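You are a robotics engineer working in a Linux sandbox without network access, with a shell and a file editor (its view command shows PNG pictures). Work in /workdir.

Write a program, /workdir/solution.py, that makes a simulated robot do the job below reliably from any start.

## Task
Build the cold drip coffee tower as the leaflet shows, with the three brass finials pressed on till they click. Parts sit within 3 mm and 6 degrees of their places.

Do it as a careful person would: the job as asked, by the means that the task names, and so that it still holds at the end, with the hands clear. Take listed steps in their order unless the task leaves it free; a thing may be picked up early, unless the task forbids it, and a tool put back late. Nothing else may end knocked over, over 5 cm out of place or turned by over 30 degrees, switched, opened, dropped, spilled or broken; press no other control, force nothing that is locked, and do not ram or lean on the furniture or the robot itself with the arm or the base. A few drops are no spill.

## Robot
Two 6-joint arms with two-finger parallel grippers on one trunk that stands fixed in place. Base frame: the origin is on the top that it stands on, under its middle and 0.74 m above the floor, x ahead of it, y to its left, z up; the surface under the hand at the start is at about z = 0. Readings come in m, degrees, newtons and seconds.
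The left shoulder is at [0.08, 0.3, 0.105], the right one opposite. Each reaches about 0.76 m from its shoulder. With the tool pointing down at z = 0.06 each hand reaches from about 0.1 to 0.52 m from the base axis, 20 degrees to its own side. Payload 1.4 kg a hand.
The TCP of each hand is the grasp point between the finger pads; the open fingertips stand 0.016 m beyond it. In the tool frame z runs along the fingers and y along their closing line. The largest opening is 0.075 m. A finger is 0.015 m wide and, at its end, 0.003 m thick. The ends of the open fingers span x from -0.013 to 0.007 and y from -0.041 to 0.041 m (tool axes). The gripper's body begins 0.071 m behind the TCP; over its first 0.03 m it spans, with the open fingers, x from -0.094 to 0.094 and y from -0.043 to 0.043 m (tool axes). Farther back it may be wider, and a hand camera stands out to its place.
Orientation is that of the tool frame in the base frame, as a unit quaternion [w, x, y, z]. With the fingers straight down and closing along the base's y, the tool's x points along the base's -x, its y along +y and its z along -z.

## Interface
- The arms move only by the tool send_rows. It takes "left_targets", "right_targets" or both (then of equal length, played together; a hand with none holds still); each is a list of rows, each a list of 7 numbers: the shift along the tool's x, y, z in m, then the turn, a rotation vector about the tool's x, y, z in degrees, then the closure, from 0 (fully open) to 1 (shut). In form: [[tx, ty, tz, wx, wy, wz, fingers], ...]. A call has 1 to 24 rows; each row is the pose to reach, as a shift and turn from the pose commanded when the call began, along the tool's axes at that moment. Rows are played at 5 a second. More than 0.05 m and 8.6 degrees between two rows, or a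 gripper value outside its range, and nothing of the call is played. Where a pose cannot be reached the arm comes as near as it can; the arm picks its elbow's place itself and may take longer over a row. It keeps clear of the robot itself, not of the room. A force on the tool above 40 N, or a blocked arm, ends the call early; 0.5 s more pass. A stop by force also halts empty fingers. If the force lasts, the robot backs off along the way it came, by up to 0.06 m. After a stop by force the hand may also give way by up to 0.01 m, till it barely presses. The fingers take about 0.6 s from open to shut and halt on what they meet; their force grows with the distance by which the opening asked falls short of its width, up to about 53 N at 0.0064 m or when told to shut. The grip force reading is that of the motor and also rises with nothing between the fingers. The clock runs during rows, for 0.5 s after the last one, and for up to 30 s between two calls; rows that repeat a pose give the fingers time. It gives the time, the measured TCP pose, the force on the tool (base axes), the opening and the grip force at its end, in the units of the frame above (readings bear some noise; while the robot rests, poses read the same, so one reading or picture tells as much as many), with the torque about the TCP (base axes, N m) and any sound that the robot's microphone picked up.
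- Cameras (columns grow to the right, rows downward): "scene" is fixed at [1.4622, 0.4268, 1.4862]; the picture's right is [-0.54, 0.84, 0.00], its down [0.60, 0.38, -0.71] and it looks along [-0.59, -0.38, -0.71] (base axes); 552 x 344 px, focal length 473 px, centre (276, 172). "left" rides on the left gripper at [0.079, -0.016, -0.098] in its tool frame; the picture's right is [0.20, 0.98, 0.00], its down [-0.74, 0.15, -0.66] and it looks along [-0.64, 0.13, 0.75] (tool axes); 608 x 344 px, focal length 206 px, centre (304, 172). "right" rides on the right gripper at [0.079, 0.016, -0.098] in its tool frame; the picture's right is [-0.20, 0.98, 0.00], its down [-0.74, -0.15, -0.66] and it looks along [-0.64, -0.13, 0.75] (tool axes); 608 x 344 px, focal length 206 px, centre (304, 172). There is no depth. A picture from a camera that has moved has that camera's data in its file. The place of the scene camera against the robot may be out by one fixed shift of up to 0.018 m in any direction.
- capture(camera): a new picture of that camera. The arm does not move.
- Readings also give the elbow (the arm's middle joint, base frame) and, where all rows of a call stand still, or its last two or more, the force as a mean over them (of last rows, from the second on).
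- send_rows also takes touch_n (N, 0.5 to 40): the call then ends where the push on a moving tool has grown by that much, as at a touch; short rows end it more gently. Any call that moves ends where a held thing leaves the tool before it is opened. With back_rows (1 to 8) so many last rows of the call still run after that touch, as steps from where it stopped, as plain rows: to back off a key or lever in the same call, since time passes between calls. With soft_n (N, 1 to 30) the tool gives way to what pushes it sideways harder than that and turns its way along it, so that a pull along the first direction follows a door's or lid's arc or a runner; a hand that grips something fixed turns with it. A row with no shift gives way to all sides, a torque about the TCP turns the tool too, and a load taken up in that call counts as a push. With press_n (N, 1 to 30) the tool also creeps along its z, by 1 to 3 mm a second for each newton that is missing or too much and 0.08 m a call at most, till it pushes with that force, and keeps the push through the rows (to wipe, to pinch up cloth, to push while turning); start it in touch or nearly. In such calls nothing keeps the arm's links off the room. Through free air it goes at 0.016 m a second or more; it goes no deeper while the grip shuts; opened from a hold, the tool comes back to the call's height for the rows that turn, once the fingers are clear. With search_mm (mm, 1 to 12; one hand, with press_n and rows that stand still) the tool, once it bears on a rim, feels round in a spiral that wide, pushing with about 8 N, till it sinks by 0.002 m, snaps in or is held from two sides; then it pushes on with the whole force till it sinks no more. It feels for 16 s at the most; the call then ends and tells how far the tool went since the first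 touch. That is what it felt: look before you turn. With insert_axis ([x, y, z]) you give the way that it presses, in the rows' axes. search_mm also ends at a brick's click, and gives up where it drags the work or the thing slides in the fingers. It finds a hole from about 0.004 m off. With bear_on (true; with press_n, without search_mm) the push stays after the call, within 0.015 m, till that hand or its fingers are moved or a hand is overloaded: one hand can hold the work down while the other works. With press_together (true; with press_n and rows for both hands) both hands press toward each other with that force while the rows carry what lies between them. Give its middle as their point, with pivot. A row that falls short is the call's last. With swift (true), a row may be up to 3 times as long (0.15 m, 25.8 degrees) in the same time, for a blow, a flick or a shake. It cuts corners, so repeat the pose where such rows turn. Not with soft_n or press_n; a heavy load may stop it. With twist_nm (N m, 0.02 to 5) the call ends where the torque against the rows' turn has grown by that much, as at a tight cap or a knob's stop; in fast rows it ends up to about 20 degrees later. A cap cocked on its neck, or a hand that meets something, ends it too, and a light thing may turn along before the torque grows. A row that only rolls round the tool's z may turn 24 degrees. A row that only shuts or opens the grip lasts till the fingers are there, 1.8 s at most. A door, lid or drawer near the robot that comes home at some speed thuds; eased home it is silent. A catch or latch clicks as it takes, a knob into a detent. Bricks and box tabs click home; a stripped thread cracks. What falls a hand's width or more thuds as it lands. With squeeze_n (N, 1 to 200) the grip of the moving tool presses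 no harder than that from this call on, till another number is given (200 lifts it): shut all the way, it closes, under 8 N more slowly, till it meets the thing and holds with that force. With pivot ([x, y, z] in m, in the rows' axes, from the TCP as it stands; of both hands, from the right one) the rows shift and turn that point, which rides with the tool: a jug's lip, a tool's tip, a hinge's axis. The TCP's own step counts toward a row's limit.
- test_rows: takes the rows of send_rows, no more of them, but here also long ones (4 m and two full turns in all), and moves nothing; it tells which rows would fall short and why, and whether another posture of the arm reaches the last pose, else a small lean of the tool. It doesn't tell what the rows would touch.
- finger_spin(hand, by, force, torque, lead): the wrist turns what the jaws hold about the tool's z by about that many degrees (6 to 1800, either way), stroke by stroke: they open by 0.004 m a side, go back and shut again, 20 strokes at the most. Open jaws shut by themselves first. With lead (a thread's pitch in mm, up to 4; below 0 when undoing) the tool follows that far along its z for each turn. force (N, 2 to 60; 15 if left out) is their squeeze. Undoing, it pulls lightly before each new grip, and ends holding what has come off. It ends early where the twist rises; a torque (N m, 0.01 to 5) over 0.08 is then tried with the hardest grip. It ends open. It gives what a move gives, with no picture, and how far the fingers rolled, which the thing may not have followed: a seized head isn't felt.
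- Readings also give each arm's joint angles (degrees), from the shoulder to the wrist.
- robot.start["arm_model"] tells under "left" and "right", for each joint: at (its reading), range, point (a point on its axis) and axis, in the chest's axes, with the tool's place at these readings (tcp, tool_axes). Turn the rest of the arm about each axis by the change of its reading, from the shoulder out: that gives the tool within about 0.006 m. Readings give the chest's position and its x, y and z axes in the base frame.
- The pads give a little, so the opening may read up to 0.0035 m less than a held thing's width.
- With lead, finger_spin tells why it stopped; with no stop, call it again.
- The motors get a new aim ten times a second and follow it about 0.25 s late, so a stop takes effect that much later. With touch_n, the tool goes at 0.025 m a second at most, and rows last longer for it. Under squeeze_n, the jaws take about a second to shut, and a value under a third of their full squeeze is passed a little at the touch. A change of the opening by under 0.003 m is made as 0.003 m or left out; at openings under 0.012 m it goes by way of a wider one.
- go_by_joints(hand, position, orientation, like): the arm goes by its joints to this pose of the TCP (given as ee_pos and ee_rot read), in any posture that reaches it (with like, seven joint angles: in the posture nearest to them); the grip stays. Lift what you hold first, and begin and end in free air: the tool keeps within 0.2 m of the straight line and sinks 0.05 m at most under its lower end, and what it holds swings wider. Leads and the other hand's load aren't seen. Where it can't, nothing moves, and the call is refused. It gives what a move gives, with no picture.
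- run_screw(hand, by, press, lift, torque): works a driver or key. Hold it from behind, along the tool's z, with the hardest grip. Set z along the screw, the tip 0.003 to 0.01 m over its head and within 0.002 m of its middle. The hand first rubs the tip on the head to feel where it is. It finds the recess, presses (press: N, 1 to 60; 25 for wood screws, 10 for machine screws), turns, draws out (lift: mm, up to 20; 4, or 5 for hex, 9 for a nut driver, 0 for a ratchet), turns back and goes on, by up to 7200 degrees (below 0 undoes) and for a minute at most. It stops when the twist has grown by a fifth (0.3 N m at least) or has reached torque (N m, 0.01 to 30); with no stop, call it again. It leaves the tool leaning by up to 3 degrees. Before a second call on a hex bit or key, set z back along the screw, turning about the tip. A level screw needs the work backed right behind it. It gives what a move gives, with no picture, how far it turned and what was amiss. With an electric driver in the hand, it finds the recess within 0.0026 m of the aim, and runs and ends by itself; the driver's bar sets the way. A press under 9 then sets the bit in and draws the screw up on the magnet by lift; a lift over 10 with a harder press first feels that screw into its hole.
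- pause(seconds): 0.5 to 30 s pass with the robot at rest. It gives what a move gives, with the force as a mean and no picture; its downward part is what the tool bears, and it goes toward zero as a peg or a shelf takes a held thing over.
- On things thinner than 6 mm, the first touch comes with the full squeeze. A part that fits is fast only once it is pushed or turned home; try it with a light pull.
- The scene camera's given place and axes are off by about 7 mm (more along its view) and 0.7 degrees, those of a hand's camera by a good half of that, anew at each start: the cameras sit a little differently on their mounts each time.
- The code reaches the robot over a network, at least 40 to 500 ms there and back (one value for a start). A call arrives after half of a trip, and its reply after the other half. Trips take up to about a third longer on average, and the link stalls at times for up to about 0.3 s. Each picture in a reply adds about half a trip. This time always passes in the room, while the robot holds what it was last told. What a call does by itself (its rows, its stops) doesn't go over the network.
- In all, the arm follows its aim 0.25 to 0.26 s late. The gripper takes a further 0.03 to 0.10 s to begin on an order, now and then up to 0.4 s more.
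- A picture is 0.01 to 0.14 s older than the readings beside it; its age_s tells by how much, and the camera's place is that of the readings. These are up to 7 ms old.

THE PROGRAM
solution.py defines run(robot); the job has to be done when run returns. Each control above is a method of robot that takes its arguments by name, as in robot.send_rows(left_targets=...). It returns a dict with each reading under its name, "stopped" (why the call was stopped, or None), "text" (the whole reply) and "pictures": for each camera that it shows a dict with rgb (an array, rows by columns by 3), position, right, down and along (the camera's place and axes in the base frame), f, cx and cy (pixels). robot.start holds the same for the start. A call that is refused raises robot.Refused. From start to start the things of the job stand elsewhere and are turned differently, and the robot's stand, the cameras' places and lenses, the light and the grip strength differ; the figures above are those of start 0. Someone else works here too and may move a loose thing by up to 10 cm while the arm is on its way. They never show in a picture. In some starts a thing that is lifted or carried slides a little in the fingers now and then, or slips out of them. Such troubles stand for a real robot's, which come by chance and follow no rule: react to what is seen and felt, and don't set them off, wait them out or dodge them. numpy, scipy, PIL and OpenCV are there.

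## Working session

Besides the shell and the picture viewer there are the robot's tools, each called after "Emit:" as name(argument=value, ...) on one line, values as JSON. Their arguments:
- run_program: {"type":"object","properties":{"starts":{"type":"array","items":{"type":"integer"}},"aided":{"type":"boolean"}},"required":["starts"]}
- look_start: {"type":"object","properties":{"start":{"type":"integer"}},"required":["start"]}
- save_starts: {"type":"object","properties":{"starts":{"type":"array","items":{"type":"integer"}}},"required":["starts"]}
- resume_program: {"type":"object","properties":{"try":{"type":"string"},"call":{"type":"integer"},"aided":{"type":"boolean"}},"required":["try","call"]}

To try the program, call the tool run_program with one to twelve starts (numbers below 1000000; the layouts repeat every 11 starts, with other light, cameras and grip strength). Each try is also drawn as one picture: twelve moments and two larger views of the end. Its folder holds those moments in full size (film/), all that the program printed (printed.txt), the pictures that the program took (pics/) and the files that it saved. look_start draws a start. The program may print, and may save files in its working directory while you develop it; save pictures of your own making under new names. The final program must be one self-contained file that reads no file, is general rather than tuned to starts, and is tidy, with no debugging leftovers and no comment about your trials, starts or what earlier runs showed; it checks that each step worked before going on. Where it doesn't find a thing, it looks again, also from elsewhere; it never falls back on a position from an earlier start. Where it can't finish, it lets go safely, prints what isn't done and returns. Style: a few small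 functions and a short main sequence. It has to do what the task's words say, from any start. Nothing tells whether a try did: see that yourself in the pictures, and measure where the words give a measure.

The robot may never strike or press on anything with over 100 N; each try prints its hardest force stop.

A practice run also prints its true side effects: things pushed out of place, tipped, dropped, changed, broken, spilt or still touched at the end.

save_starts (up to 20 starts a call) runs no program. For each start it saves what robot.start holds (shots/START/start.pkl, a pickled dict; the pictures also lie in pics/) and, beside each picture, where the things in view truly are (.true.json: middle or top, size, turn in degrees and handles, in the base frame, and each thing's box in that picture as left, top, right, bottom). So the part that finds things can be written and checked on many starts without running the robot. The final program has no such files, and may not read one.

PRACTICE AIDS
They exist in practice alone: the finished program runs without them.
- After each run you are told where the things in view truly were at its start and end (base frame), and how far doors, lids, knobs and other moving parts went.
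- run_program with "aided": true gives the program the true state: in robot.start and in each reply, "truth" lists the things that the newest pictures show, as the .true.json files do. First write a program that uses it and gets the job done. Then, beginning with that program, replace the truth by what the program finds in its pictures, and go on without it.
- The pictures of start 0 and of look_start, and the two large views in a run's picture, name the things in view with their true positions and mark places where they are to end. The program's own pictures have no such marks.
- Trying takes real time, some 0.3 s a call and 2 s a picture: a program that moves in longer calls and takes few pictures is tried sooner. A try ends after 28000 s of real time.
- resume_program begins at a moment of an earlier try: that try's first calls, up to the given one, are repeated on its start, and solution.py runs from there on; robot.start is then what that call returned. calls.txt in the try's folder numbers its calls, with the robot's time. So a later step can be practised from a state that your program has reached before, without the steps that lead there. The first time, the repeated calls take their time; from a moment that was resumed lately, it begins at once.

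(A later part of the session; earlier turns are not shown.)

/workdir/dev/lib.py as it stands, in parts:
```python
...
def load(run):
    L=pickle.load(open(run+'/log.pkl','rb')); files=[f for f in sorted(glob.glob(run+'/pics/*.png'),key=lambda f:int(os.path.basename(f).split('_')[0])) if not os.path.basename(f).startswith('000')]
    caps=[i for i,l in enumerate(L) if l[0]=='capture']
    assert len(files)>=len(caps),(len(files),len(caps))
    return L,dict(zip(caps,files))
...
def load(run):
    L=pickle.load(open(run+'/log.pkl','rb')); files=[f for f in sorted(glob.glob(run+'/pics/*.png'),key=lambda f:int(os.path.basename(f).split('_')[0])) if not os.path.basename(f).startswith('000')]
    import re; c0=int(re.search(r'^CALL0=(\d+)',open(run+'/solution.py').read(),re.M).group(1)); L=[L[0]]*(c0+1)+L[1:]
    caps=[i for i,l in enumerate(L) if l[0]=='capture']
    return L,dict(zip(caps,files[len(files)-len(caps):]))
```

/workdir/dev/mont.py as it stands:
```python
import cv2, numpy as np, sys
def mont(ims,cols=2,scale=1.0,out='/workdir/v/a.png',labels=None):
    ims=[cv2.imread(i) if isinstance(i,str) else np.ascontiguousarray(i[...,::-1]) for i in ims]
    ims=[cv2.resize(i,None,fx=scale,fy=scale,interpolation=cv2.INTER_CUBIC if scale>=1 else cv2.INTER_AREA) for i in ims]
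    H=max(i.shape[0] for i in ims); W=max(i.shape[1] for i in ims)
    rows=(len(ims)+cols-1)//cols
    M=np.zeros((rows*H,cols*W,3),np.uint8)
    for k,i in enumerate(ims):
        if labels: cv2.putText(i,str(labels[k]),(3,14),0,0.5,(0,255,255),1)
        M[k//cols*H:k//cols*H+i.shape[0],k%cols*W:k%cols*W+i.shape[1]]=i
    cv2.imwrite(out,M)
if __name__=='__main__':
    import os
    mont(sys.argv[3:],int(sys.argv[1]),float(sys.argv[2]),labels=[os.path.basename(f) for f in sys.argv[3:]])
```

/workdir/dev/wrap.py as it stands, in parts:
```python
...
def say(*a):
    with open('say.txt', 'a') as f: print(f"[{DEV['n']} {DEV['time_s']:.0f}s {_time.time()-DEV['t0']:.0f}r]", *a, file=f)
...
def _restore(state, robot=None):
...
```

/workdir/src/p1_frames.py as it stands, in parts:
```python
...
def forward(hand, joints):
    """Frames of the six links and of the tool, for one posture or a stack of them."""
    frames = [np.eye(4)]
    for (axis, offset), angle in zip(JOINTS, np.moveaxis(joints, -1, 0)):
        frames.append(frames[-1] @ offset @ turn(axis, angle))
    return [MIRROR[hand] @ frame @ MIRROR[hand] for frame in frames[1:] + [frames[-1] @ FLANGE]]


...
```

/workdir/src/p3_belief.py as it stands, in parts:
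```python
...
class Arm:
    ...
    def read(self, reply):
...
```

Emit:
run_program(starts=[27,31,34,35,36,37,39,41], aided=true)

```text
start 27: the program ran to its end; ended at 1306 s after 777 calls; force stops 0; side effects: none; picture: runs/028_start27/film.png
truly, at the start (base frame, m): tower base middle [0.231, -0.28, 0.012], turned 100.0 degrees; drip dish middle [0.335, -0.112, 0.008], turned 84.0 degrees; pale post middle [0.164, -0.597, 0.091], turned 92.0 degrees; dark post middle [0.166, -0.647, 0.091], turned 92.0 degrees; pale post middle [0.114, -0.599, 0.091], turned 92.0 degrees; dark post middle [0.116, -0.649, 0.091], turned 92.0 degrees; pale post middle [0.064, -0.6, 0.091], turned 92.0 degrees; dark post middle [0.066, -0.65, 0.091], turned 92.0 degrees; tower shelf middle [0.299, -0.496, 0.006], turned 87.0 degrees; tower shelf middle [0.108, -0.475, 0.006], turned 90.0 degrees; coffee cylinder middle [0.314, -0.013, 0.048], turned 93.0 degrees; steel filter middle [0.21, 0.017, 0.031], turned 78.0 degrees; red spreader middle [0.1, -0.004, 0.01], turned 118.0 degrees; water globe middle [0.325, 0.098, 0.049], turned 62.0 degrees; globe lid middle [0.105, 0.079, 0.009], turned 90.0 degrees; drip needle middle [0.018, -0.653, 0.065], turned 92.0 degrees
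truly, at the end (base frame, m): tower base middle [0.276, -0.278, 0.012], turned 100.0 degrees; drip dish middle [0.293, -0.277, 0.027], turned 48.0 degrees; small carafe middle [0.293, -0.276, 0.066], turned 50.0 degrees; pale post middle [0.336, -0.328, 0.093], turned 101.0 degrees; dark post middle [0.336, -0.328, 0.23], turned -79.0 degrees; pale post middle [0.226, -0.287, 0.093], turned 175.0 degrees; dark post middle [0.317, -0.212, 0.23], turned -78.0 degrees; pale post middle [0.316, -0.212, 0.093], turned -64.0 degrees; dark post middle [0.227, -0.287, 0.23], turned -110.0 degrees; tower shelf middle [0.277, -0.278, 0.282], turned 100.0 degrees; tower shelf middle [0.303, -0.289, 0.155], turned -140.0 degrees; coffee cylinder middle [0.293, -0.276, 0.189], turned 57.0 degrees; water globe middle [0.293, -0.276, 0.321], turned 11.0 degrees; globe lid middle [0.292, -0.277, 0.372], turned -68.0 degrees; drip needle middle [0.292, -0.277, 0.338], turned -173.0 degrees; brass finial middle [0.336, -0.328, 0.302], turned -140.0 degrees
The tower is built.
cpu 175 real 974

start 31: the program ran to its end; ended at 1550 s after 772 calls; force stops 0; side effects: none; picture: runs/028_start31/film.png
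truly, at the start (base frame, m): tower base middle [0.232, -0.283, 0.012], turned 93.0 degrees; drip dish middle [0.286, -0.115, 0.008], turned 79.0 degrees; small carafe middle [0.176, -0.121, 0.044], turned 112.0 degrees; white funnel middle [-0.048, -0.234, 0.012], turned 69.0 degrees; pale post middle [0.249, -0.635, 0.091], turned 100.0 degrees; dark post middle [0.257, -0.684, 0.091], turned 100.0 degrees; pale post middle [0.2, -0.643, 0.091], turned 100.0 degrees; dark post middle [0.208, -0.693, 0.091], turned 100.0 degrees; pale post middle [0.15, -0.652, 0.091], turned 100.0 degrees; dark post middle [0.159, -0.701, 0.091], turned 100.0 degrees; tower shelf middle [0.284, -0.476, 0.006], turned 93.0 degrees; tower shelf middle [0.074, -0.477, 0.006], turned 86.0 degrees; coffee cylinder middle [0.313, 0.005, 0.048], turned 85.0 degrees; steel filter middle [0.198, 0.001, 0.031], turned 101.0 degrees; water globe middle [0.316, 0.106, 0.049], turned 82.0 degrees; globe lid middle [0.077, 0.082, 0.009], turned 75.0 degrees
truly, at the end (base frame, m): tower base middle [0.276, -0.284, 0.012], turned 93.0 degrees; drip dish middle [0.293, -0.284, 0.027], turned 38.0 degrees; small carafe middle [0.292, -0.283, 0.066], turned 60.0 degrees; pale post middle [0.331, -0.34, 0.093], turned 95.0 degrees; dark post middle [0.331, -0.339, 0.23], turned -99.0 degrees; pale post middle [0.225, -0.287, 0.093], turned 154.0 degrees; dark post middle [0.323, -0.222, 0.23], turned -87.0 degrees; dark post middle [0.225, -0.287, 0.23], turned -130.0 degrees; tower shelf middle [0.277, -0.284, 0.282], turned 94.0 degrees; tower shelf middle [0.302, -0.297, 0.155], turned -147.0 degrees; coffee cylinder middle [0.292, -0.283, 0.189], turned 45.0 degrees; steel filter middle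 [0.292, -0.283, 0.196], turned 44.0 degrees; red spreader middle [0.292, -0.283, 0.239], turned -62.0 degrees; water globe middle [0.294, -0.283, 0.321], turned 27.0 degrees; globe lid middle [0.293, -0.283, 0.372], turned 92.0 degrees; drip needle middle [0.293, -0.283, 0.338], turned -163.0 degrees
dark post 1: out of reach
lid: the lid needs another hold
The tower is built.
cpu 184 real 1113

start 34: the program ran to its end; ended at 1352 s after 768 calls; force stops 0; side effects: none; picture: runs/028_start34/film.png
truly, at the start (base frame, m): tower base middle [0.219, -0.272, 0.012], turned 81.0 degrees; drip dish middle [0.428, -0.171, 0.008], turned 99.0 degrees; white funnel middle [0.204, -0.096, 0.012], turned 115.0 degrees; pale post middle [0.241, -0.617, 0.091], turned 99.0 degrees; dark post middle [0.249, -0.667, 0.091], turned 99.0 degrees; pale post middle [0.191, -0.625, 0.091], turned 99.0 degrees; dark post middle [0.199, -0.675, 0.091], turned 99.0 degrees; pale post middle [0.142, -0.633, 0.091], turned 99.0 degrees; dark post middle [0.15, -0.683, 0.091], turned 99.0 degrees; tower shelf middle [0.403, -0.516, 0.006], turned 101.0 degrees; tower shelf middle [0.165, -0.475, 0.006], turned 93.0 degrees; coffee cylinder middle [0.436, 0.003, 0.048], turned 103.0 degrees; steel filter middle [0.335, 0.007, 0.031], turned 76.0 degrees; red spreader middle [0.189, 0.018, 0.01], turned 89.0 degrees; water globe middle [0.397, 0.11, 0.049], turned 104.0 degrees; globe lid middle [0.193, 0.134, 0.009], turned 58.0 degrees
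truly, at the end (base frame, m): tower base middle [0.295, -0.301, 0.012], turned 81.0 degrees; drip dish middle [0.313, -0.304, 0.027], turned 76.0 degrees; small carafe middle [0.311, -0.303, 0.066], turned 36.0 degrees; pale post middle [0.336, -0.367, 0.093], turned 83.0 degrees; dark post middle [0.336, -0.367, 0.23], turned -98.0 degrees; pale post middle [0.355, -0.251, 0.093], turned 124.0 degrees; dark post middle [0.355, -0.251, 0.23], turned -99.0 degrees; dark post middle [0.245, -0.293, 0.23], turned -113.0 degrees; tower shelf middle [0.295, -0.301, 0.282], turned 81.0 degrees; tower shelf middle [0.318, -0.319, 0.155], turned -159.0 degrees; coffee cylinder middle [0.312, -0.304, 0.189], turned 66.0 degrees; steel filter middle [0.313, -0.304, 0.196], turned 38.0 degrees; red spreader middle [0.312, -0.305, 0.239], turned 20.0 degrees; water globe middle [0.312, -0.303, 0.321], turned 49.0 degrees; globe lid middle [0.31, -0.302, 0.372], turned -11.0 degrees; drip needle middle [0.31, -0.303, 0.338], turned -160.0 degrees
drip dish: the base is not where it was
The tower is built.
cpu 183 real 1007

start 35: the program ran to its end; ended at 1641 s after 771 calls; force stops 0; side effects: none; picture: runs/028_start35/film.png
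truly, at the start (base frame, m): tower base middle [0.298, -0.283, 0.012], turned 87.0 degrees; drip dish middle [0.414, -0.106, 0.008], turned 89.0 degrees; small carafe middle [0.306, -0.13, 0.044], turned 101.0 degrees; white funnel middle [0.128, -0.193, 0.012], turned 62.0 degrees; pale post middle [0.226, -0.615, 0.091], turned 105.0 degrees; dark post middle [0.239, -0.663, 0.091], turned 105.0 degrees; pale post middle [0.177, -0.628, 0.091], turned 105.0 degrees; dark post middle [0.19, -0.676, 0.091], turned 105.0 degrees; pale post middle [0.129, -0.641, 0.091], turned 105.0 degrees; dark post middle [0.142, -0.689, 0.091], turned 105.0 degrees; tower shelf middle [0.386, -0.496, 0.006], turned 87.0 degrees; tower shelf middle [0.208, -0.475, 0.006], turned 90.0 degrees; coffee cylinder middle [0.445, -0.005, 0.048], turned 103.0 degrees; steel filter middle [0.318, -0.013, 0.031], turned 68.0 degrees; red spreader middle [0.201, 0.007, 0.01], turned 98.0 degrees; water globe middle [0.405, 0.136, 0.049], turned 75.0 degrees
truly, at the end (base frame, m): tower base middle [0.298, -0.284, 0.012], turned 87.0 degrees; drip dish middle [0.315, -0.285, 0.027], turned 54.0 degrees; small carafe middle [0.317, -0.285, 0.066], turned 77.0 degrees; pale post middle [0.345, -0.345, 0.093], turned 84.0 degrees; dark post middle [0.345, -0.345, 0.23], turned -92.0 degrees; dark post middle [0.353, -0.228, 0.23], turned -93.0 degrees; pale post middle [0.352, -0.228, 0.093], turned 131.0 degrees; dark post middle [0.248, -0.281, 0.23], turned -122.0 degrees; tower shelf middle [0.298, -0.284, 0.282], turned 87.0 degrees; tower shelf middle [0.298, -0.284, 0.155], turned 87.0 degrees; coffee cylinder middle [0.315, -0.284, 0.189], turned 72.0 degrees; steel filter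 middle [0.316, -0.284, 0.196], turned 21.0 degrees; red spreader middle [0.314, -0.285, 0.239], turned 34.0 degrees; water globe middle [0.315, -0.286, 0.321], turned 29.0 degrees; globe lid middle [0.315, -0.286, 0.372], turned 35.0 degrees; drip needle middle [0.315, -0.285, 0.338], turned -171.0 degrees
globe: the globe is not where it was
The tower is built.
cpu 192 real 1141

start 36: the program ran to its end; ended at 1590 s after 833 calls; force stops 0; side effects: none; picture: runs/028_start36/film.png
truly, at the start (base frame, m): tower base middle [0.24, -0.267, 0.012], turned 101.0 degrees; drip dish middle [0.398, -0.137, 0.008], turned 84.0 degrees; small carafe middle [0.294, -0.092, 0.044], turned 98.0 degrees; pale post middle [0.359, -0.615, 0.091], turned 86.0 degrees; dark post middle [0.356, -0.664, 0.091], turned 86.0 degrees; pale post middle [0.31, -0.611, 0.091], turned 86.0 degrees; dark post middle [0.306, -0.661, 0.091], turned 86.0 degrees; pale post middle [0.26, -0.607, 0.091], turned 86.0 degrees; dark post middle [0.256, -0.657, 0.091], turned 86.0 degrees; tower shelf middle [0.411, -0.471, 0.006], turned 96.0 degrees; tower shelf middle [0.217, -0.481, 0.006], turned 90.0 degrees; coffee cylinder middle [0.391, 0.05, 0.048], turned 94.0 degrees; steel filter middle [0.298, 0.016, 0.031], turned 107.0 degrees; red spreader middle [0.146, 0.017, 0.01], turned 101.0 degrees; water globe middle [0.4, 0.15, 0.049], turned 82.0 degrees; globe lid middle [0.144, 0.107, 0.009], turned 63.0 degrees
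truly, at the end (base frame, m): tower base middle [0.275, -0.291, 0.012], turned 123.0 degrees; drip dish middle [0.288, -0.282, 0.027], turned 72.0 degrees; small carafe middle [0.29, -0.283, 0.066], turned 58.0 degrees; pale post middle [0.35, -0.313, 0.093], turned 122.0 degrees; dark post middle [0.233, -0.318, 0.23], turned 123.0 degrees; pale post middle [0.232, -0.319, 0.093], turned 168.0 degrees; dark post middle [0.286, -0.214, 0.23], turned 111.0 degrees; dark post middle [0.35, -0.312, 0.23], turned 78.0 degrees; tower shelf middle [0.276, -0.291, 0.282], turned 123.0 degrees; tower shelf middle [0.275, -0.29, 0.155], turned 123.0 degrees; coffee cylinder middle [0.289, -0.281, 0.189], turned 52.0 degrees; steel filter middle [0.29, -0.28, 0.196], turned 65.0 degrees; red spreader middle [0.29, -0.281, 0.239], turned -47.0 degrees; water globe middle [0.29, -0.282, 0.321], turned 25.0 degrees; globe lid middle [0.289, -0.282, 0.372], turned -57.0 degrees; drip needle middle [0.289, -0.282, 0.338], turned 150.0 degrees
The tower is built.
cpu 190 real 1167

start 37: the program ran to its end; ended at 338 s after 172 calls; force stops 3, the hardest at 44 N; side effects: none; picture: runs/028_start37/film.png
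truly, at the start (base frame, m): tower base middle [0.253, -0.288, 0.012], turned 87.0 degrees; drip dish middle [0.451, -0.189, 0.008], turned 92.0 degrees; small carafe middle [0.277, -0.106, 0.044], turned 70.0 degrees; white funnel middle [0.159, -0.109, 0.012], turned 74.0 degrees; pale post middle [0.243, -0.641, 0.091], turned 96.0 degrees; dark post middle [0.248, -0.691, 0.091], turned 96.0 degrees; pale post middle [0.193, -0.646, 0.091], turned 96.0 degrees; dark post middle [0.198, -0.696, 0.091], turned 96.0 degrees; pale post middle [0.144, -0.651, 0.091], turned 96.0 degrees; dark post middle [0.148, -0.701, 0.091], turned 96.0 degrees; tower shelf middle [0.397, -0.514, 0.006], turned 84.0 degrees; tower shelf middle [0.19, -0.507, 0.006], turned 91.0 degrees; coffee cylinder middle [0.443, -0.058, 0.048], turned 75.0 degrees; steel filter middle [0.297, 0.019, 0.031], turned 65.0 degrees; red spreader middle [0.191, 0.018, 0.01], turned 71.0 degrees; water globe middle [0.408, 0.143, 0.049], turned 69.0 degrees
truly, at the end (base frame, m): tower base middle [0.286, -0.276, 0.012], turned 63.0 degrees; drip dish middle [0.45, -0.211, 0.008], turned 17.0 degrees; small carafe middle [0.277, -0.106, 0.044], turned 70.0 degrees; white funnel middle [0.159, -0.109, 0.012], turned 74.0 degrees; pale post middle [0.243, -0.641, 0.091], turned 96.0 degrees; dark post middle [0.248, -0.691, 0.091], turned 96.0 degrees; pale post middle [0.193, -0.646, 0.091], turned 96.0 degrees; dark post middle [0.198, -0.696, 0.091], turned 96.0 degrees; pale post middle [0.144, -0.651, 0.091], turned 96.0 degrees; dark post middle [0.148, -0.701, 0.091], turned 96.0 degrees; tower shelf middle [0.397, -0.514, 0.006], turned 84.0 degrees; tower shelf middle [0.19, -0.507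, 0.006], turned 91.0 degrees; coffee cylinder middle [0.443, -0.058, 0.048], turned 75.0 degrees; steel filter middle [0.297, 0.019, 0.031], turned 65.0 degrees; red spreader middle [0.191, 0.018, 0.01], turned 71.0 degrees; water globe middle [0.408, 0.143, 0.049], turned 69.0 degrees
drip dish: the drip dish is not where it was
drip dish: the part has slipped out of the fingers
drip dish: stopped in row 2 (right hand): the force on the tool passed its limit at 41 N (the readings are from after the stop); the commanded pose is now the measured one
drip dish: stopped in row 2 (right hand): the force on the tool passed its limit at 44 N (the readings are from after the stop); the commanded pose is now the measured one
drip dish: stopped in row 1 (right hand): the force on the tool passed its limit at 40 N (the readings are from after the stop); the commanded pose is now the measured one
Not done: drip dish, carafe, funnel, pale post 1, pale post 2, pale post 3, lower shelf, coffee cylinder, filter, spreader, dark post 1, dark post 2, dark post 3, upper shelf, finial 1, finial 2, finial 3, globe, lid, needle
cpu 75 real 296

start 39: the program ran to its end; ended at 1366 s after 765 calls; force stops 0; side effects: none; picture: runs/028_start39/film.png
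truly, at the start (base frame, m): tower base middle [0.305, -0.274, 0.012], turned 92.0 degrees; drip dish middle [0.394, -0.122, 0.008], turned 94.0 degrees; small carafe middle [0.291, -0.117, 0.044], turned 73.0 degrees; white funnel middle [0.199, -0.107, 0.012], turned 81.0 degrees; pale post middle [0.268, -0.6, 0.091], turned 92.0 degrees; dark post middle [0.27, -0.65, 0.091], turned 92.0 degrees; pale post middle [0.218, -0.602, 0.091], turned 92.0 degrees; dark post middle [0.22, -0.652, 0.091], turned 92.0 degrees; pale post middle [0.168, -0.604, 0.091], turned 92.0 degrees; dark post middle [0.17, -0.654, 0.091], turned 92.0 degrees; tower shelf middle [0.396, -0.493, 0.006], turned 93.0 degrees; tower shelf middle [0.184, -0.465, 0.006], turned 90.0 degrees; coffee cylinder middle [0.416, -0.024, 0.048], turned 101.0 degrees; steel filter middle [0.333, 0.008, 0.031], turned 97.0 degrees; red spreader middle [0.155, 0.013, 0.01], turned 110.0 degrees; water globe middle [0.395, 0.108, 0.049], turned 114.0 degrees
truly, at the end (base frame, m): tower base middle [0.305, -0.274, 0.012], turned 92.0 degrees; drip dish middle [0.322, -0.274, 0.027], turned 68.0 degrees; small carafe middle [0.321, -0.273, 0.066], turned 32.0 degrees; pale post middle [0.358, -0.331, 0.093], turned 94.0 degrees; dark post middle [0.254, -0.276, 0.23], turned 154.0 degrees; pale post middle [0.254, -0.276, 0.093], turned 154.0 degrees; dark post middle [0.353, -0.214, 0.23], turned 152.0 degrees; pale post middle [0.353, -0.214, 0.093], turned 135.0 degrees; dark post middle [0.358, -0.33, 0.23], turned 121.0 degrees; tower shelf middle [0.305, -0.274, 0.282], turned 92.0 degrees; tower shelf middle [0.331, -0.287, 0.155], turned -148.0 degrees; coffee cylinder middle [0.321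, -0.274, 0.189], turned 58.0 degrees; steel filter middle [0.321, -0.273, 0.196], turned 54.0 degrees; red spreader middle [0.321, -0.273, 0.239], turned -52.0 degrees; water globe middle [0.322, -0.274, 0.321], turned 70.0 degrees; globe lid middle [0.321, -0.275, 0.372], turned 35.0 degrees
The tower is built.
cpu 179 real 1006

start 41: the program ran to its end; ended at 1382 s after 753 calls; force stops 0; side effects: none; picture: runs/028_start41/film.png
truly, at the start (base frame, m): tower base middle [0.245, -0.266, 0.012], turned 95.0 degrees; drip dish middle [0.429, -0.214, 0.008], turned 107.0 degrees; small carafe middle [0.274, -0.114, 0.044], turned 106.0 degrees; white funnel middle [0.111, -0.158, 0.012], turned 81.0 degrees; pale post middle [0.354, -0.635, 0.091], turned 78.0 degrees; dark post middle [0.344, -0.684, 0.091], turned 78.0 degrees; pale post middle [0.305, -0.625, 0.091], turned 78.0 degrees; dark post middle [0.295, -0.673, 0.091], turned 78.0 degrees; pale post middle [0.257, -0.614, 0.091], turned 78.0 degrees; dark post middle [0.246, -0.663, 0.091], turned 78.0 degrees; tower shelf middle [0.42, -0.451, 0.006], turned 91.0 degrees; tower shelf middle [0.182, -0.468, 0.006], turned 99.0 degrees; coffee cylinder middle [0.435, -0.042, 0.048], turned 94.0 degrees; steel filter middle [0.319, 0.009, 0.031], turned 86.0 degrees; red spreader middle [0.102, -0.073, 0.01], turned 100.0 degrees; water globe middle [0.373, 0.141, 0.049], turned 112.0 degrees
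truly, at the end (base frame, m): tower base middle [0.27, -0.245, 0.012], turned 77.0 degrees; drip dish middle [0.286, -0.247, 0.027], turned 110.0 degrees; small carafe middle [0.286, -0.249, 0.066], turned 79.0 degrees; pale post middle [0.306, -0.313, 0.093], turned 109.0 degrees; dark post middle [0.22, -0.233, 0.23], turned 154.0 degrees; pale post middle [0.22, -0.234, 0.093], turned 154.0 degrees; dark post middle [0.332, -0.198, 0.23], turned 138.0 degrees; pale post middle [0.332, -0.198, 0.093], turned 122.0 degrees; dark post middle [0.306, -0.313, 0.23], turned 106.0 degrees; tower shelf middle [0.27, -0.245, 0.282], turned 77.0 degrees; tower shelf middle [0.291, -0.264, 0.155], turned -163.0 degrees; coffee cylinder middle [0.286, -0.249, 0.189], turned 80.0 degrees; steel filter middle [0.286, -0.249, 0.196], turned 58.0 degrees; red spreader middle [0.285, -0.249, 0.239], turned -13.0 degrees; water globe middle [0.286, -0.249, 0.321], turned 73.0 degrees; globe lid middle [0.285, -0.249, 0.372], turned 19.0 degrees
The tower is built.
cpu 166 real 1023
```

```bash
cd /workdir; cut -c1-220 runs/028_start37/say.txt | tail -60
```

```text
[0 0s 3r] find leaf:0.92@0.019,-0.671,0.000 L0 leaf:0.30@-0.092,-0.828,0.000 L0 leaf:0.21@-0.070,-0.417,0.000 L0 leaf:0.10@-0.178,-0.547,0.000 L0
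[25 62s 54r] find shel:0.94@0.414,-0.520,0.000 L0 shel:0.91@0.206,-0.513,0.000 L0 base:0.76@0.271,-0.288,0.000 L0 shel:0.54@0.268,-0.287,0.000 L0 base:0.39@0.394,-0.530,0.000 L0 base:0.35@0.193,-0.522,0.000 L0 shel:0.23@
[25 62s 92r] find rack:0.81@0.175,-0.706,0.000 L0 rack:0.52@0.086,-0.709,0.000 L0 rack:0.40@0.256,-0.703,0.000 L0 rack:0.24@0.138,-0.617,0.000 L0
[25 62s 118r] find spre:0.89@0.193,0.015,0.000 L0 spre:0.87@0.197,0.020,0.000 L0 lid:0.87@0.261,0.148,0.000 L0 lid:0.87@0.256,0.142,0.000 L0 drip:0.84@0.451,-0.193,0.000 L0 filt:0.83@0.297,0.016,0.000 L0 funn:0.74@0.156,
[25 62s 128r] find cara:0.76@0.277,-0.107,0.000 L0 coff:0.71@0.445,-0.063,0.000 L0 glob:0.71@0.407,0.138,0.000 L0 glob:0.61@0.399,0.128,0.000 L0 cara:0.52@0.410,0.140,0.000 L0 coff:0.52@0.401,0.138,0.000 L0 glob:0.46@0.2
[25 62s 130r] survey []
[26 92s 135r] STEP drip dish
[27 93s 137r] drag 1.2940759297256892 [ 0.2699 -0.2895  0.    ] [ 0.0234 -0.0265  0.      0.      0.     -0.4189]
[30 101s 140r] pick [0.75 0.75] [ -3.7  -0.4  25.9   5.5 -11.7  -3.9]
[32 103s 140r] pick [0.62 0.62] [ 0.6 -0.2  9.2 -2.4 -9.4 -4.3]
[35 106s 141r] closed 0.0191 [ 0.  -0.2  1.1 -1.3  1.   0.3]
[37 108s 142r] dragging 0.12 [   2.4  -31.9   -0.6    3.7    6.2 -405.6] [-1.4, 2.4, 3.8] 0.0191 [-1.2  0.7  0.6 -1.2  1.   3.9]
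[40 111s 144r] dragging 0.25 [  -0.1  -28.    -0.4   15.6    1.2 -315.7] [-2.0, 2.2, 4.5] 0.0195 [-0.7  0.4  0.2 -3.9  2.7  6.5]
[43 114s 145r] dragging 0.38 [  -1.   -23.8   -0.    16.7   -4.8 -251.8] [-4.3, 2.5, 7.1] 0.0195 [-0.9  1.  -0.3 -7.2  2.4  5.4]
[44 115s 146r] dragging 0.5 [  -0.4  -14.8    0.2   11.8    3.9 -159.6] [-6.8, 3.3, 7.8] 0.0191 [-0.4  1.2 -0.5 -7.7  2.9  3.1]
[44 115s 146r] dragging 0.62 [  -0.4  -14.8    0.2   11.8    3.9 -159.6] [-6.8, 3.3, 7.8] 0.0191 [-0.4  1.2 -0.5 -7.7  2.9  3.1]
[47 117s 147r] dragging 0.75 [ -1.   -9.9  -0.   16.2  -7.9 -98.9] [-11.2, 3.9, 5.5] 0.0195 [ -0.8   0.9  -0.2 -10.9   2.7   6.4]
[48 118s 147r] dragging 0.88 [-1.  -0.1  0.1 -4.4  1.   9.1] [-3.7, -0.2, 11.0] 0.0195 [ -0.5   1.   -0.3 -10.6   2.7   3.1]
[48 118s 147r] dragging 1.0 [-1.  -0.1  0.1 -4.4  1.   9.1] [-3.7, -0.2, 11.0] 0.0195 [ -0.5   1.   -0.3 -10.6   2.7   3.1]
[52 123s 150r] dragged 0.6536796536796536 [ 0.0014  0.0014  0.      0.      0.     -0.0052]
[52 123s 150r] choose drip dish [10.      1.1939  1.1907] [ 0.4518 -0.1916  0.    ] 0
[56 132s 153r] pick [0.08 0.08] [  3.4  -2.5  24.5 -12.   -3.6  -6.1]
[56 132s 153r] TROUBLE drip dish the drip dish is not where it was 
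[68 149s 165r] find drip:0.79@0.353,-0.153,0.004 L2* drip:0.79@0.364,-0.162,0.003 L2* drip:0.78@0.380,-0.160,0.005 L2* drip:0.78@0.314,-0.230,0.065 L90 drip:0.78@0.370,-0.153,0.005 L1* drip:0.77@0.378,-0.159,0.000 L0 dri
[69 155s 166r] choose drip dish [10.      0.9951  1.1909] [ 0.3623 -0.1542  0.0045] 1
[72 159s 168r] pick [0.8 0.8] [ 2.2  4.1 31.4 10.1  8.5  2.1]
[74 161s 169r] pick [0.73 0.73] [ 1.   0.4 10.9  1.2 -5.5  0.8]
[77 165s 170r] closed 0.0026 [-0.6  1.1 -0.1  3.   3.2 -4.5]
[79 166s 171r] lifted 0.0026 0.8 [ 0.8 -1.6  0.3 24.4  2.9 -8.6]
[80 168s 172r] STOPPED stopped in row 6 (right hand): the held thing left the tool; the commanded pose is now the measured one
[80 168s 172r] TROUBLE drip dish the part has slipped out of the fingers 
[92 186s 191r] find drip:0.95@0.382,-0.139,0.050 L4 drip:0.93@0.365,-0.151,0.002 L2 drip:0.87@0.364,-0.150,0.006 L4* drip:0.87@0.375,-0.143,0.025 L3* drip:0.79@0.364,-0.160,0.000 L0 drip:0.79@0.353,-0.148,0.000 L0 drip:0
[93 195s 194r] choose drip dish [10.      1.1938  1.1909] [ 0.3844 -0.1386  0.0495] 4
[96 200s 196r] pick [0.57 0.57] [-7.   3.7 51.7 49.9 14.1 -3.6]
[99 203s 197r] pick [0.43 0.43] [-3.4  1.9 17.8 -2.6 11.1  5.4]
[102 207s 198r] closed 0.0026 [ 0.9 -1.3 -1.7 -1.5 -2.9  2. ]
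[104 209s 200r] lifted 0.0026 0.82 [  3.1  -2.    4.7  32.8 -47.  -31.9]
[109 219s 207r] hover [0.1  0.88 0.73 0.4 ] [-6.2  7.8 25.2] 2.7 sd [1.2 3.1 1.2] lag [-0.1  0.   0.3  0.1 -0.2 -0.1]
[114 224s 212r] slide? [0.29 0.22 0.3  0.2  0.16 0.18 0.1  0.19] 0.1
[114 224s 212r] near [0.25 0.22 0.76 0.35] [-3.4  4.5 16. ] 1.8 sd [1.  3.  1.4] lag [-0.4  4.4  3.9 -1.3  3.3 -1.2]
[117 229s 216r] slide? [0.14 0.23 0.05 0.17 0.08 0.1  0.11 0.11] 1.5
[117 229s 217r] near2 [0.2  0.09 0.93 0.24] [-13.4   2.1  19.8] 2.0 sd [1.5 1.3 1.6] lag [-0.4  4.3  3.9 -1.3  3.3 -1.2]
[120 234s 218r] STOPPED stopped in row 2 (right hand): the force on the tool passed its limit at 41 N (the readings are from after the stop); the commanded pose is now the measured one
[120 234s 218r] TROUBLE drip dish stopped in row 2 (right hand): the force on the tool passed its limit at 41 N (the readings are from after the stop); the commanded pose is now the measured one 
[128 252s 230r] hover [0.11 0.83 0.71 0.22] [ 1.6  8.1 28.4] 1.5 sd [3.5 2.8 2.4] lag [-0.3 -0.3 -0.2  1.7 -0.5  1. ]
[133 258s 235r] near [0.19 0.74 0.7  0.35] [ 1.6  5.  20.4] 2.2 sd [0.6 2.6 1. ] lag [ 0.2  4.1  5.1 -2.6 -0.8  1. ]
[136 264s 240r] near2 [0.13 0.8  0.67 0.14] [ 1.7  5.1 20.7] 2.4 sd [0.8 2.5 1.1] lag [ 0.2  4.2  5.1 -2.6 -0.8  1. ]
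[137 266s 241r] STOPPED stopped in row 2 (right hand): the force on the tool passed its limit at 44 N (the readings are from after the stop); the commanded pose is now the measured one
[137 266s 241r] TROUBLE drip dish stopped in row 2 (right hand): the force on the tool passed its limit at 44 N (the readings are from after the stop); the commanded pose is now the measured one 
[145 282s 250r] hover [0.09 0.84 0.84 0.21] [ 3.1  3.  27.3] 3.5 sd [3.4 3.  2.4] lag [ 0.1 -0.7 -0.8  1.6 -0.4 -0. ]
[150 287s 254r] slide? [0.44 0.49 0.64 0.49 0.49 0.32 0.29 0.3 ] -4.2
[150 287s 254r] near [0.1  0.9  0.83 0.55] [-1.7 -7.7 13. ] 2.9 sd [0.8 2.3 1. ] lag [ 0.6  4.1  4.5 -5.6 -2.4  0.4]
[153 292s 261r] near2 [0.11 0.85 0.76 0.3 ] [-2.5 -7.5 13.2] 3.0 sd [1.  2.3 1.3] lag [ 0.5  4.1  4.5 -5.6 -2.4  0.3]
[156 297s 263r] STOPPED stopped in row 1 (right hand): the force on the tool passed its limit at 40 N (the readings are from after the stop); the commanded pose is now the measured one
[156 297s 263r] TROUBLE drip dish stopped in row 1 (right hand): the force on the tool passed its limit at 40 N (the readings are from after the stop); the commanded pose is now the measured one 
[157 298s 280r] free place 41 3.014993210124593
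[168 326s 293r] laid 0.618421052631579 [ 0.4638 -0.1985  0.    ] 0.0
```

View /workdir/runs/028_start37/film.png

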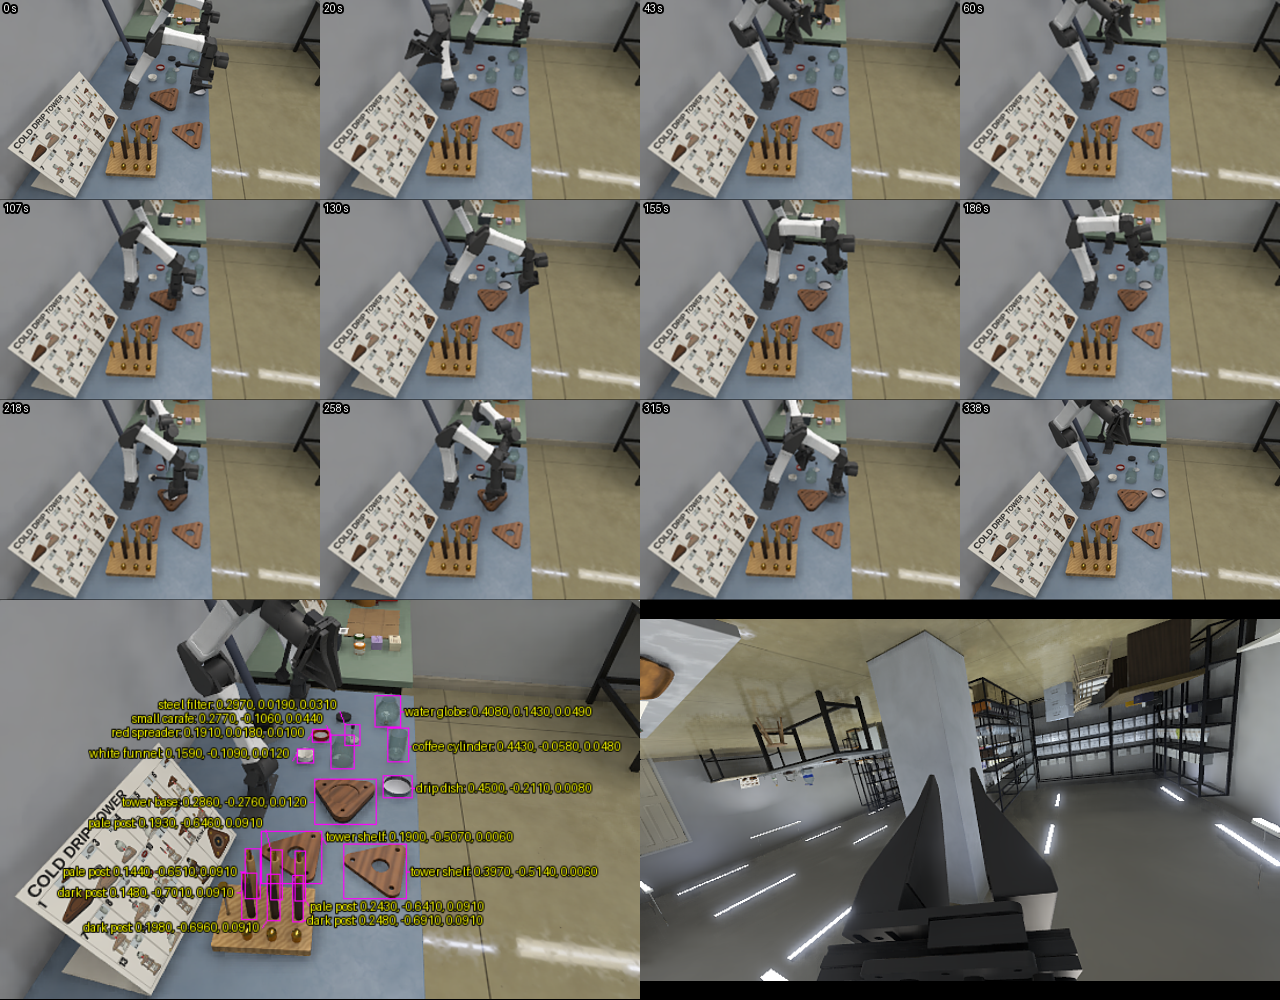

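```bash
cd /workdir; export OMP_NUM_THREADS=1 OPENBLAS_NUM_THREADS=1
cat > /tmp/t.py <<'E'
exec(open('/workdir/dev/lib.py').read())
run='runs/028_start37'
for f in sorted(glob.glob(run+'/snap/[0-9]*.pkl')):
    sc=_restore(pickle.load(open(f,'rb'))); R=sc.arms['right']
    if int(os.path.basename(f)[:3])<25: continue
    print(os.path.basename(f),((R.pose-forward('right',R.joints)[6])[:3,3]*1000).round(1),(sc.belief.mean[R.stand]*1000).round(1),sc.belief.mean[R.errors][:6].round(1),sc.belief.mean[R.errors][-6:].round(1),(sc.belief.mean[R.camera.slot]*1000).round(1))
E
python3 /tmp/t.py
cat > /tmp/f.py <<'E'
import pickle,glob,numpy as np,re
for run in sorted(glob.glob('/workdir/runs/028_*')):
    L=pickle.load(open(run+'/log.pkl','rb')); t=open(run+'/say.txt').read()
    tags=[(int(c),s) for c,s in re.findall(r'\[(\d+) \d+s \d+r\] (\S+)',t)]
    out=[]
    for i,(n,kw,r) in enumerate(L):
        if n=='send_rows' and 'right_targets' in kw:
            f=np.linalg.norm(r['right_ft_force']); nxt=next((s for c,s in tags if c>=i),'')
            if f>13 and nxt not in('press','STEP'): out.append(f'{i}:{nxt}:{f:.0f}')
    print(run[-7:],' '.join(out))
E
python3 /tmp/f.py
```

```text
030_right.pkl [ 1.2  0.9 -2.9] [ 9.5 -0.5 -2.7 -2.7 -6.   0.1] [ 0.2 -0.1 -0.1 -0.3  0.5  1.8] [ 0.  0.  0.  0.  0. -0.] [  2.1   2.5  -7.1   2.9 -12.6   3.8]
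032_right.pkl [ 1.4  0.6 -0.4] [ 9.7 -1.1 -2.2 -3.  -6.1 -0. ] [ 0.  -0.2 -0.2 -0.2  0.3  1.6] [-0.2 -0.1 -0.1  0.1 -0.5 -0. ] [  2.2   2.7  -7.    1.4 -12.2   3.2]
052_right.pkl [ 1.   0.3 -1.3] [ 9.8 -1.3 -1.8 -2.9 -6.1 -0.1] [-0.1 -0.2 -0.2 -0.3  0.2  1.5] [-0.1 -0.  -0.   0.  -0.2  0. ] [  2.3   2.8  -7.1   0.6 -12.1   2.5]
056_right.pkl [-0.2 -1.9  1. ] [ 9.8 -1.4 -1.5 -2.7 -6.  -0.1] [-0.1 -0.3 -0.2 -0.5  0.   1.4] [-0.  -0.  -0.  -0.1 -0.7 -0. ] [  2.3   2.9  -7.1  -0.1 -11.9   2. ]
060_right.pkl [ 0.8 -2.7 -3.2] [ 9.9 -1.6 -1.6 -3.3 -6.  -0.2] [-0.2 -0.3 -0.2 -0.5  0.   1.3] [-0.   0.   0.  -0.  -0.1 -0. ] [  2.3   2.9  -7.2  -0.6 -11.7   1.9]
062_right.pkl [ 2.2 -1.1 -3.4] [ 9.9 -1.6 -1.6 -3.3 -6.  -0.2] [-0.2 -0.3 -0.2 -0.5  0.   1.3] [-0.  0.  0. -0. -0. -0.] [  2.3   2.9  -7.2  -0.6 -11.7   1.9]
064_right.pkl [ 4.4 -1.5 -0.8] [ 9.9 -1.6 -1.6 -3.3 -6.  -0.2] [-0.2 -0.3 -0.2 -0.5  0.   1.3] [-0.  0.  0. -0. -0. -0.] [  2.3   2.9  -7.2  -0.6 -11.7   1.9]
066_right.pkl [ 0.6 -1.6 -2.4] [ 9.9 -1.6 -1.6 -3.3 -6.  -0.2] [-0.2 -0.3 -0.2 -0.5  0.   1.3] [-0.  0.  0. -0. -0. -0.] [  2.3   2.9  -7.2  -0.6 -11.7   1.9]
068_right.pkl [ 0.9 -0.3 -2.4] [ 9.9 -1.6 -1.6 -3.3 -6.  -0.2] [-0.2 -0.3 -0.2 -0.5  0.   1.3] [-0.  0.  0. -0. -0. -0.] [  2.3   2.9  -7.2  -0.6 -11.7   1.9]
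072_right.pkl [-0.  -7.1 -3.2] [ 6.6 -0.9 -0.9 -2.5 -5.9 -0.2] [-0.1 -0.4 -0.1 -0.6  0.2  1.3] [-0. -0. -0. -0.  0.  0.] [  2.3   2.9  -7.1  -0.7 -11.3   1.8]
074_right.pkl [ 2.6 -8.2 -3. ] [ 9.5 -0.7 -0.  -2.3 -4.8  0.1] [-0.1 -0.4  0.  -0.7  0.2  1.2] [-0.1 -0.1 -0.1  0.   0.1 -0.2] [  2.3   2.9  -7.2  -0.6 -11.3   1.8]
079_right.pkl [ 2.4 -7.9 -2.7] [ 9.4 -0.5  0.1 -2.2 -4.9  0. ] [-0.1 -0.4 -0.1 -0.7  0.2  1.2] [-0.1 -0.1 -0.1  0.   0.1 -0.2] [  2.3   2.9  -7.2  -0.7 -11.4   2.1]
084_right.pkl [ 0.8 -3.6 -5.1] [ 9.4 -0.5  0.1 -2.2 -4.8  0. ] [-0.2 -0.4 -0.  -0.7  0.2  1.2] [-0. -0. -0.  0.  0. -0.] [  2.3   2.9  -7.2  -0.8 -11.7   1.6]
086_right.pkl [ 1.  -3.6 -9.1] [ 9.4 -0.5  0.1 -2.2 -4.8  0. ] [-0.2 -0.4 -0.  -0.7  0.2  1.2] [-0. -0. -0.  0.  0. -0.] [  2.3   2.9  -7.2  -0.8 -11.7   1.6]
088_right.pkl [ 2.3 -2.8 -6. ] [ 9.4 -0.5  0.1 -2.2 -4.8  0. ] [-0.2 -0.4 -0.  -0.7  0.2  1.2] [-0. -0. -0.  0.  0. -0.] [  2.3   2.9  -7.2  -0.8 -11.7   1.6]
090_right.pkl [ 1.  -2.7 -3.5] [ 9.4 -0.5  0.1 -2.2 -4.8  0. ] [-0.2 -0.4 -0.  -0.7  0.2  1.2] [-0. -0. -0.  0.  0. -0.] [  2.3   2.9  -7.2  -0.8 -11.7   1.6]
092_right.pkl [ 0.1 -2.2 -6. ] [ 9.4 -0.5  0.1 -2.2 -4.8  0. ] [-0.2 -0.4 -0.  -0.7  0.2  1.2] [-0. -0. -0.  0.  0. -0.] [  2.3   2.9  -7.2  -0.8 -11.7   1.6]
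096_right.pkl [12.2  1.9 19.2] [  6.1  -2.    7.7  -0.6 -11.3  -0.1] [-0.2 -1.2 -0.8 -2.6 -0.6  1.1] [ 0.  -0.  -0.1 -0.  -0.3  0. ] [  2.3   3.   -7.3  -0.9 -11.9   1.5]
099_right.pkl [15.2  4.6 32.7] [  7.1  -1.4   9.4   1.4 -12.6   0. ] [-0.2 -1.4 -1.1 -2.1 -0.6  1.3] [ 0.1 -0.6 -0.3 -0.  -0.7  0.1] [  2.3   2.9  -7.3  -0.8 -12.1   1.9]
104_right.pkl [13.4  4.4 36.5] [  8.2  -1.4  10.6   2.3 -12.8   0.1] [-0.2 -1.6 -1.3 -1.6 -0.7  1.4] [ 0.  -0.8 -0.2  0.  -0.8  0.1] [  2.3   2.9  -7.3  -0.6 -12.2   2.2]
108_right.pkl [14.7  2.8 25.8] [  8.2  -1.3  10.6   2.3 -12.8   0.1] [-0.2 -1.6 -1.3 -1.6 -0.7  1.3] [ 0.  -0.1 -0.   0.  -0.7  0.1] [  2.3   2.9  -7.3  -0.5 -11.9   2. ]
109_left.pkl [14.7  2.8 25.8] [  8.2  -1.3  10.6   2.3 -12.8   0.1] [-0.2 -1.6 -1.3 -1.6 -0.7  1.3] [ 0.  -0.1 -0.   0.  -0.7  0.1] [  2.3   2.9  -7.3  -0.5 -11.9   2. ]
113_right.pkl [15.3  4.6 21.4] [  9.4  -0.3  10.2   4.9 -12.1   0.3] [-0.1 -1.6 -0.9 -1.9 -0.8  1.3] [ 0.1  0.2  0.1 -0.  -0.7  0.1] [  2.4   2.9  -7.3  -0.5 -11.6   1.8]
114_left.pkl [15.3  4.6 21.4] [  9.4  -0.3  10.2   4.9 -12.1   0.3] [-0.1 -1.6 -0.9 -1.9 -0.8  1.3] [ 0.1  0.2  0.1 -0.  -0.7  0.1] [  2.4   2.9  -7.3  -0.5 -11.6   1.8]
116_right.pkl [12.4  5.4 20.1] [  8.6   0.3  10.4   5.  -12.1   0.3] [-0.1 -1.6 -0.8 -1.9 -0.8  1.3] [ 0.1  0.3  0.3  0.1 -0.7  0.1] [  2.4   2.9  -7.4  -0.6 -11.6   1.7]
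117_left.pkl [12.4  5.4 20.1] [  8.6   0.3  10.4   5.  -12.1   0.3] [-0.1 -1.6 -0.8 -1.9 -0.8  1.3] [ 0.1  0.3  0.3  0.1 -0.7  0.1] [  2.4   2.9  -7.4  -0.6 -11.6   1.7]
127_right.pkl [16.5 10.8 18.6] [ 11.    5.9   9.5   7.2 -12.    0.8] [-0.1 -1.6 -0.7 -2.  -0.9  1.5] [ 0.2  0.2  0.1 -0.  -0.3  0. ] [  2.4   2.9  -7.4  -0.4 -11.5   1.8]
128_left.pkl [16.5 10.8 18.6] [ 11.    5.9   9.5   7.2 -12.    0.8] [-0.1 -1.6 -0.7 -2.  -0.9  1.5] [ 0.2  0.2  0.1 -0.  -0.3  0. ] [  2.4   2.9  -7.4  -0.4 -11.5   1.8]
132_right.pkl [16.9 10.3 18.8] [ 10.9   5.9   9.6   7.1 -12.    0.8] [-0.1 -1.6 -0.7 -2.  -0.9  1.5] [ 0.2  0.2  0.1 -0.  -0.2  0. ] [  2.4   2.9  -7.4  -0.4 -11.4   1.8]
133_left.pkl [16.9 10.3 18.8] [ 10.9   5.9   9.6   7.1 -12.    0.8] [-0.1 -1.6 -0.7 -2.  -0.9  1.5] [ 0.2  0.2  0.1 -0.  -0.2  0. ] [  2.4   2.9  -7.4  -0.4 -11.4   1.8]
135_right.pkl [17.4 10.4 19.5] [ 10.7   5.6   9.8   7.4 -12.4   0.8] [-0.1 -1.6 -0.7 -2.1 -1.   1.5] [ 0.1  0.1  0.  -0.  -0.4  0. ] [  2.4   2.9  -7.4  -0.4 -11.2   1.8]
136_left.pkl [17.4 10.4 19.5] [ 10.7   5.6   9.8   7.4 -12.4   0.8] [-0.1 -1.6 -0.7 -2.1 -1.   1.5] [ 0.1  0.1  0.  -0.  -0.4  0. ] [  2.4   2.9  -7.4  -0.4 -11.2   1.8]
144_right.pkl [16.6  9.7 19.8] [ 10.5   5.6  10.    7.1 -12.4   0.8] [-0.1 -1.6 -0.7 -2.  -1.   1.5] [ 0.1  0.   0.   0.  -0.2  0. ] [  2.4   2.9  -7.4  -0.4 -11.    1.7]
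145_left.pkl [16.6  9.7 19.8] [ 10.5   5.6  10.    7.1 -12.4   0.8] [-0.1 -1.6 -0.7 -2.  -1.   1.5] [ 0.1  0.   0.   0.  -0.2  0. ] [  2.4   2.9  -7.4  -0.4 -11.    1.7]
149_right.pkl [17.4  9.1 19.9] [ 10.5   5.6   9.9   7.1 -12.4   0.8] [-0.1 -1.6 -0.7 -2.  -1.   1.5] [ 0.1  0.   0.  -0.  -0.1  0. ] [  2.4   2.9  -7.4  -0.3 -11.    1.7]
150_left.pkl [17.4  9.1 19.9] [ 10.5   5.6   9.9   7.1 -12.4   0.8] [-0.1 -1.6 -0.7 -2.  -1.   1.5] [ 0.1  0.   0.  -0.  -0.1  0. ] [  2.4   2.9  -7.4  -0.3 -11.    1.7]
152_right.pkl [ 9.1 13.2 13.9] [  8.7   7.6   9.    8.6 -11.7   0.8] [-0.1 -1.5 -0.4 -1.8 -0.9  1.4] [ 0.3  0.4  0.5  0.2 -0.2 -0. ] [  2.5   2.9  -7.4  -0.3 -10.8   1.7]
153_left.pkl [ 9.1 13.2 13.9] [  8.7   7.6   9.    8.6 -11.7   0.8] [-0.1 -1.5 -0.4 -1.8 -0.9  1.4] [ 0.3  0.4  0.5  0.2 -0.2 -0. ] [  2.5   2.9  -7.4  -0.3 -10.8   1.7]
159_right.pkl [14.4 10.4 24.5] [  9.3   8.    8.6   8.8 -11.1   0.8] [-0.1 -1.5 -0.3 -2.  -0.9  1.5] [ 0.   0.   0.   0.  -0.1  0. ] [  2.5   2.9  -7.5  -0.3 -10.7   1.6]
168_right.pkl [13.4  9.9 25. ] [  9.4   8.    8.6   8.7 -11.1   0.8] [-0.1 -1.5 -0.3 -1.9 -0.9  1.5] [ 0.  0.  0.  0. -0.  0.] [  2.5   2.9  -7.5  -0.3 -10.7   1.5]
start27 45:dragging:14 547:TEXT:17 593:TEXT:16 638:TEXT:15
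start31 546:TEXT:17 590:TEXT:15 634:TEXT:16
start34 552:TEXT:15
start35 514:TEXT:18 564:TEXT:15 615:TEXT:18
start36 557:TEXT:16 628:TEXT:15 691:TEXT:15
start37 47:dragging:13 111:slide?:18 112:slide?:25 118:STOPPED:30 119:STOPPED:36 129:near:19 130:near:27 131:near:38 146:slide?:14 147:slide?:26 148:slide?:37 154:STOPPED:33 155:STOPPED:37 161:laid:19 162:laid:23 163:laid:27
start39 532:TEXT:15 587:TEXT:16 636:TEXT:15
start41 47:dragging:13 49:dragging:14 544:TEXT:16 591:TEXT:14 637:TEXT:16
```

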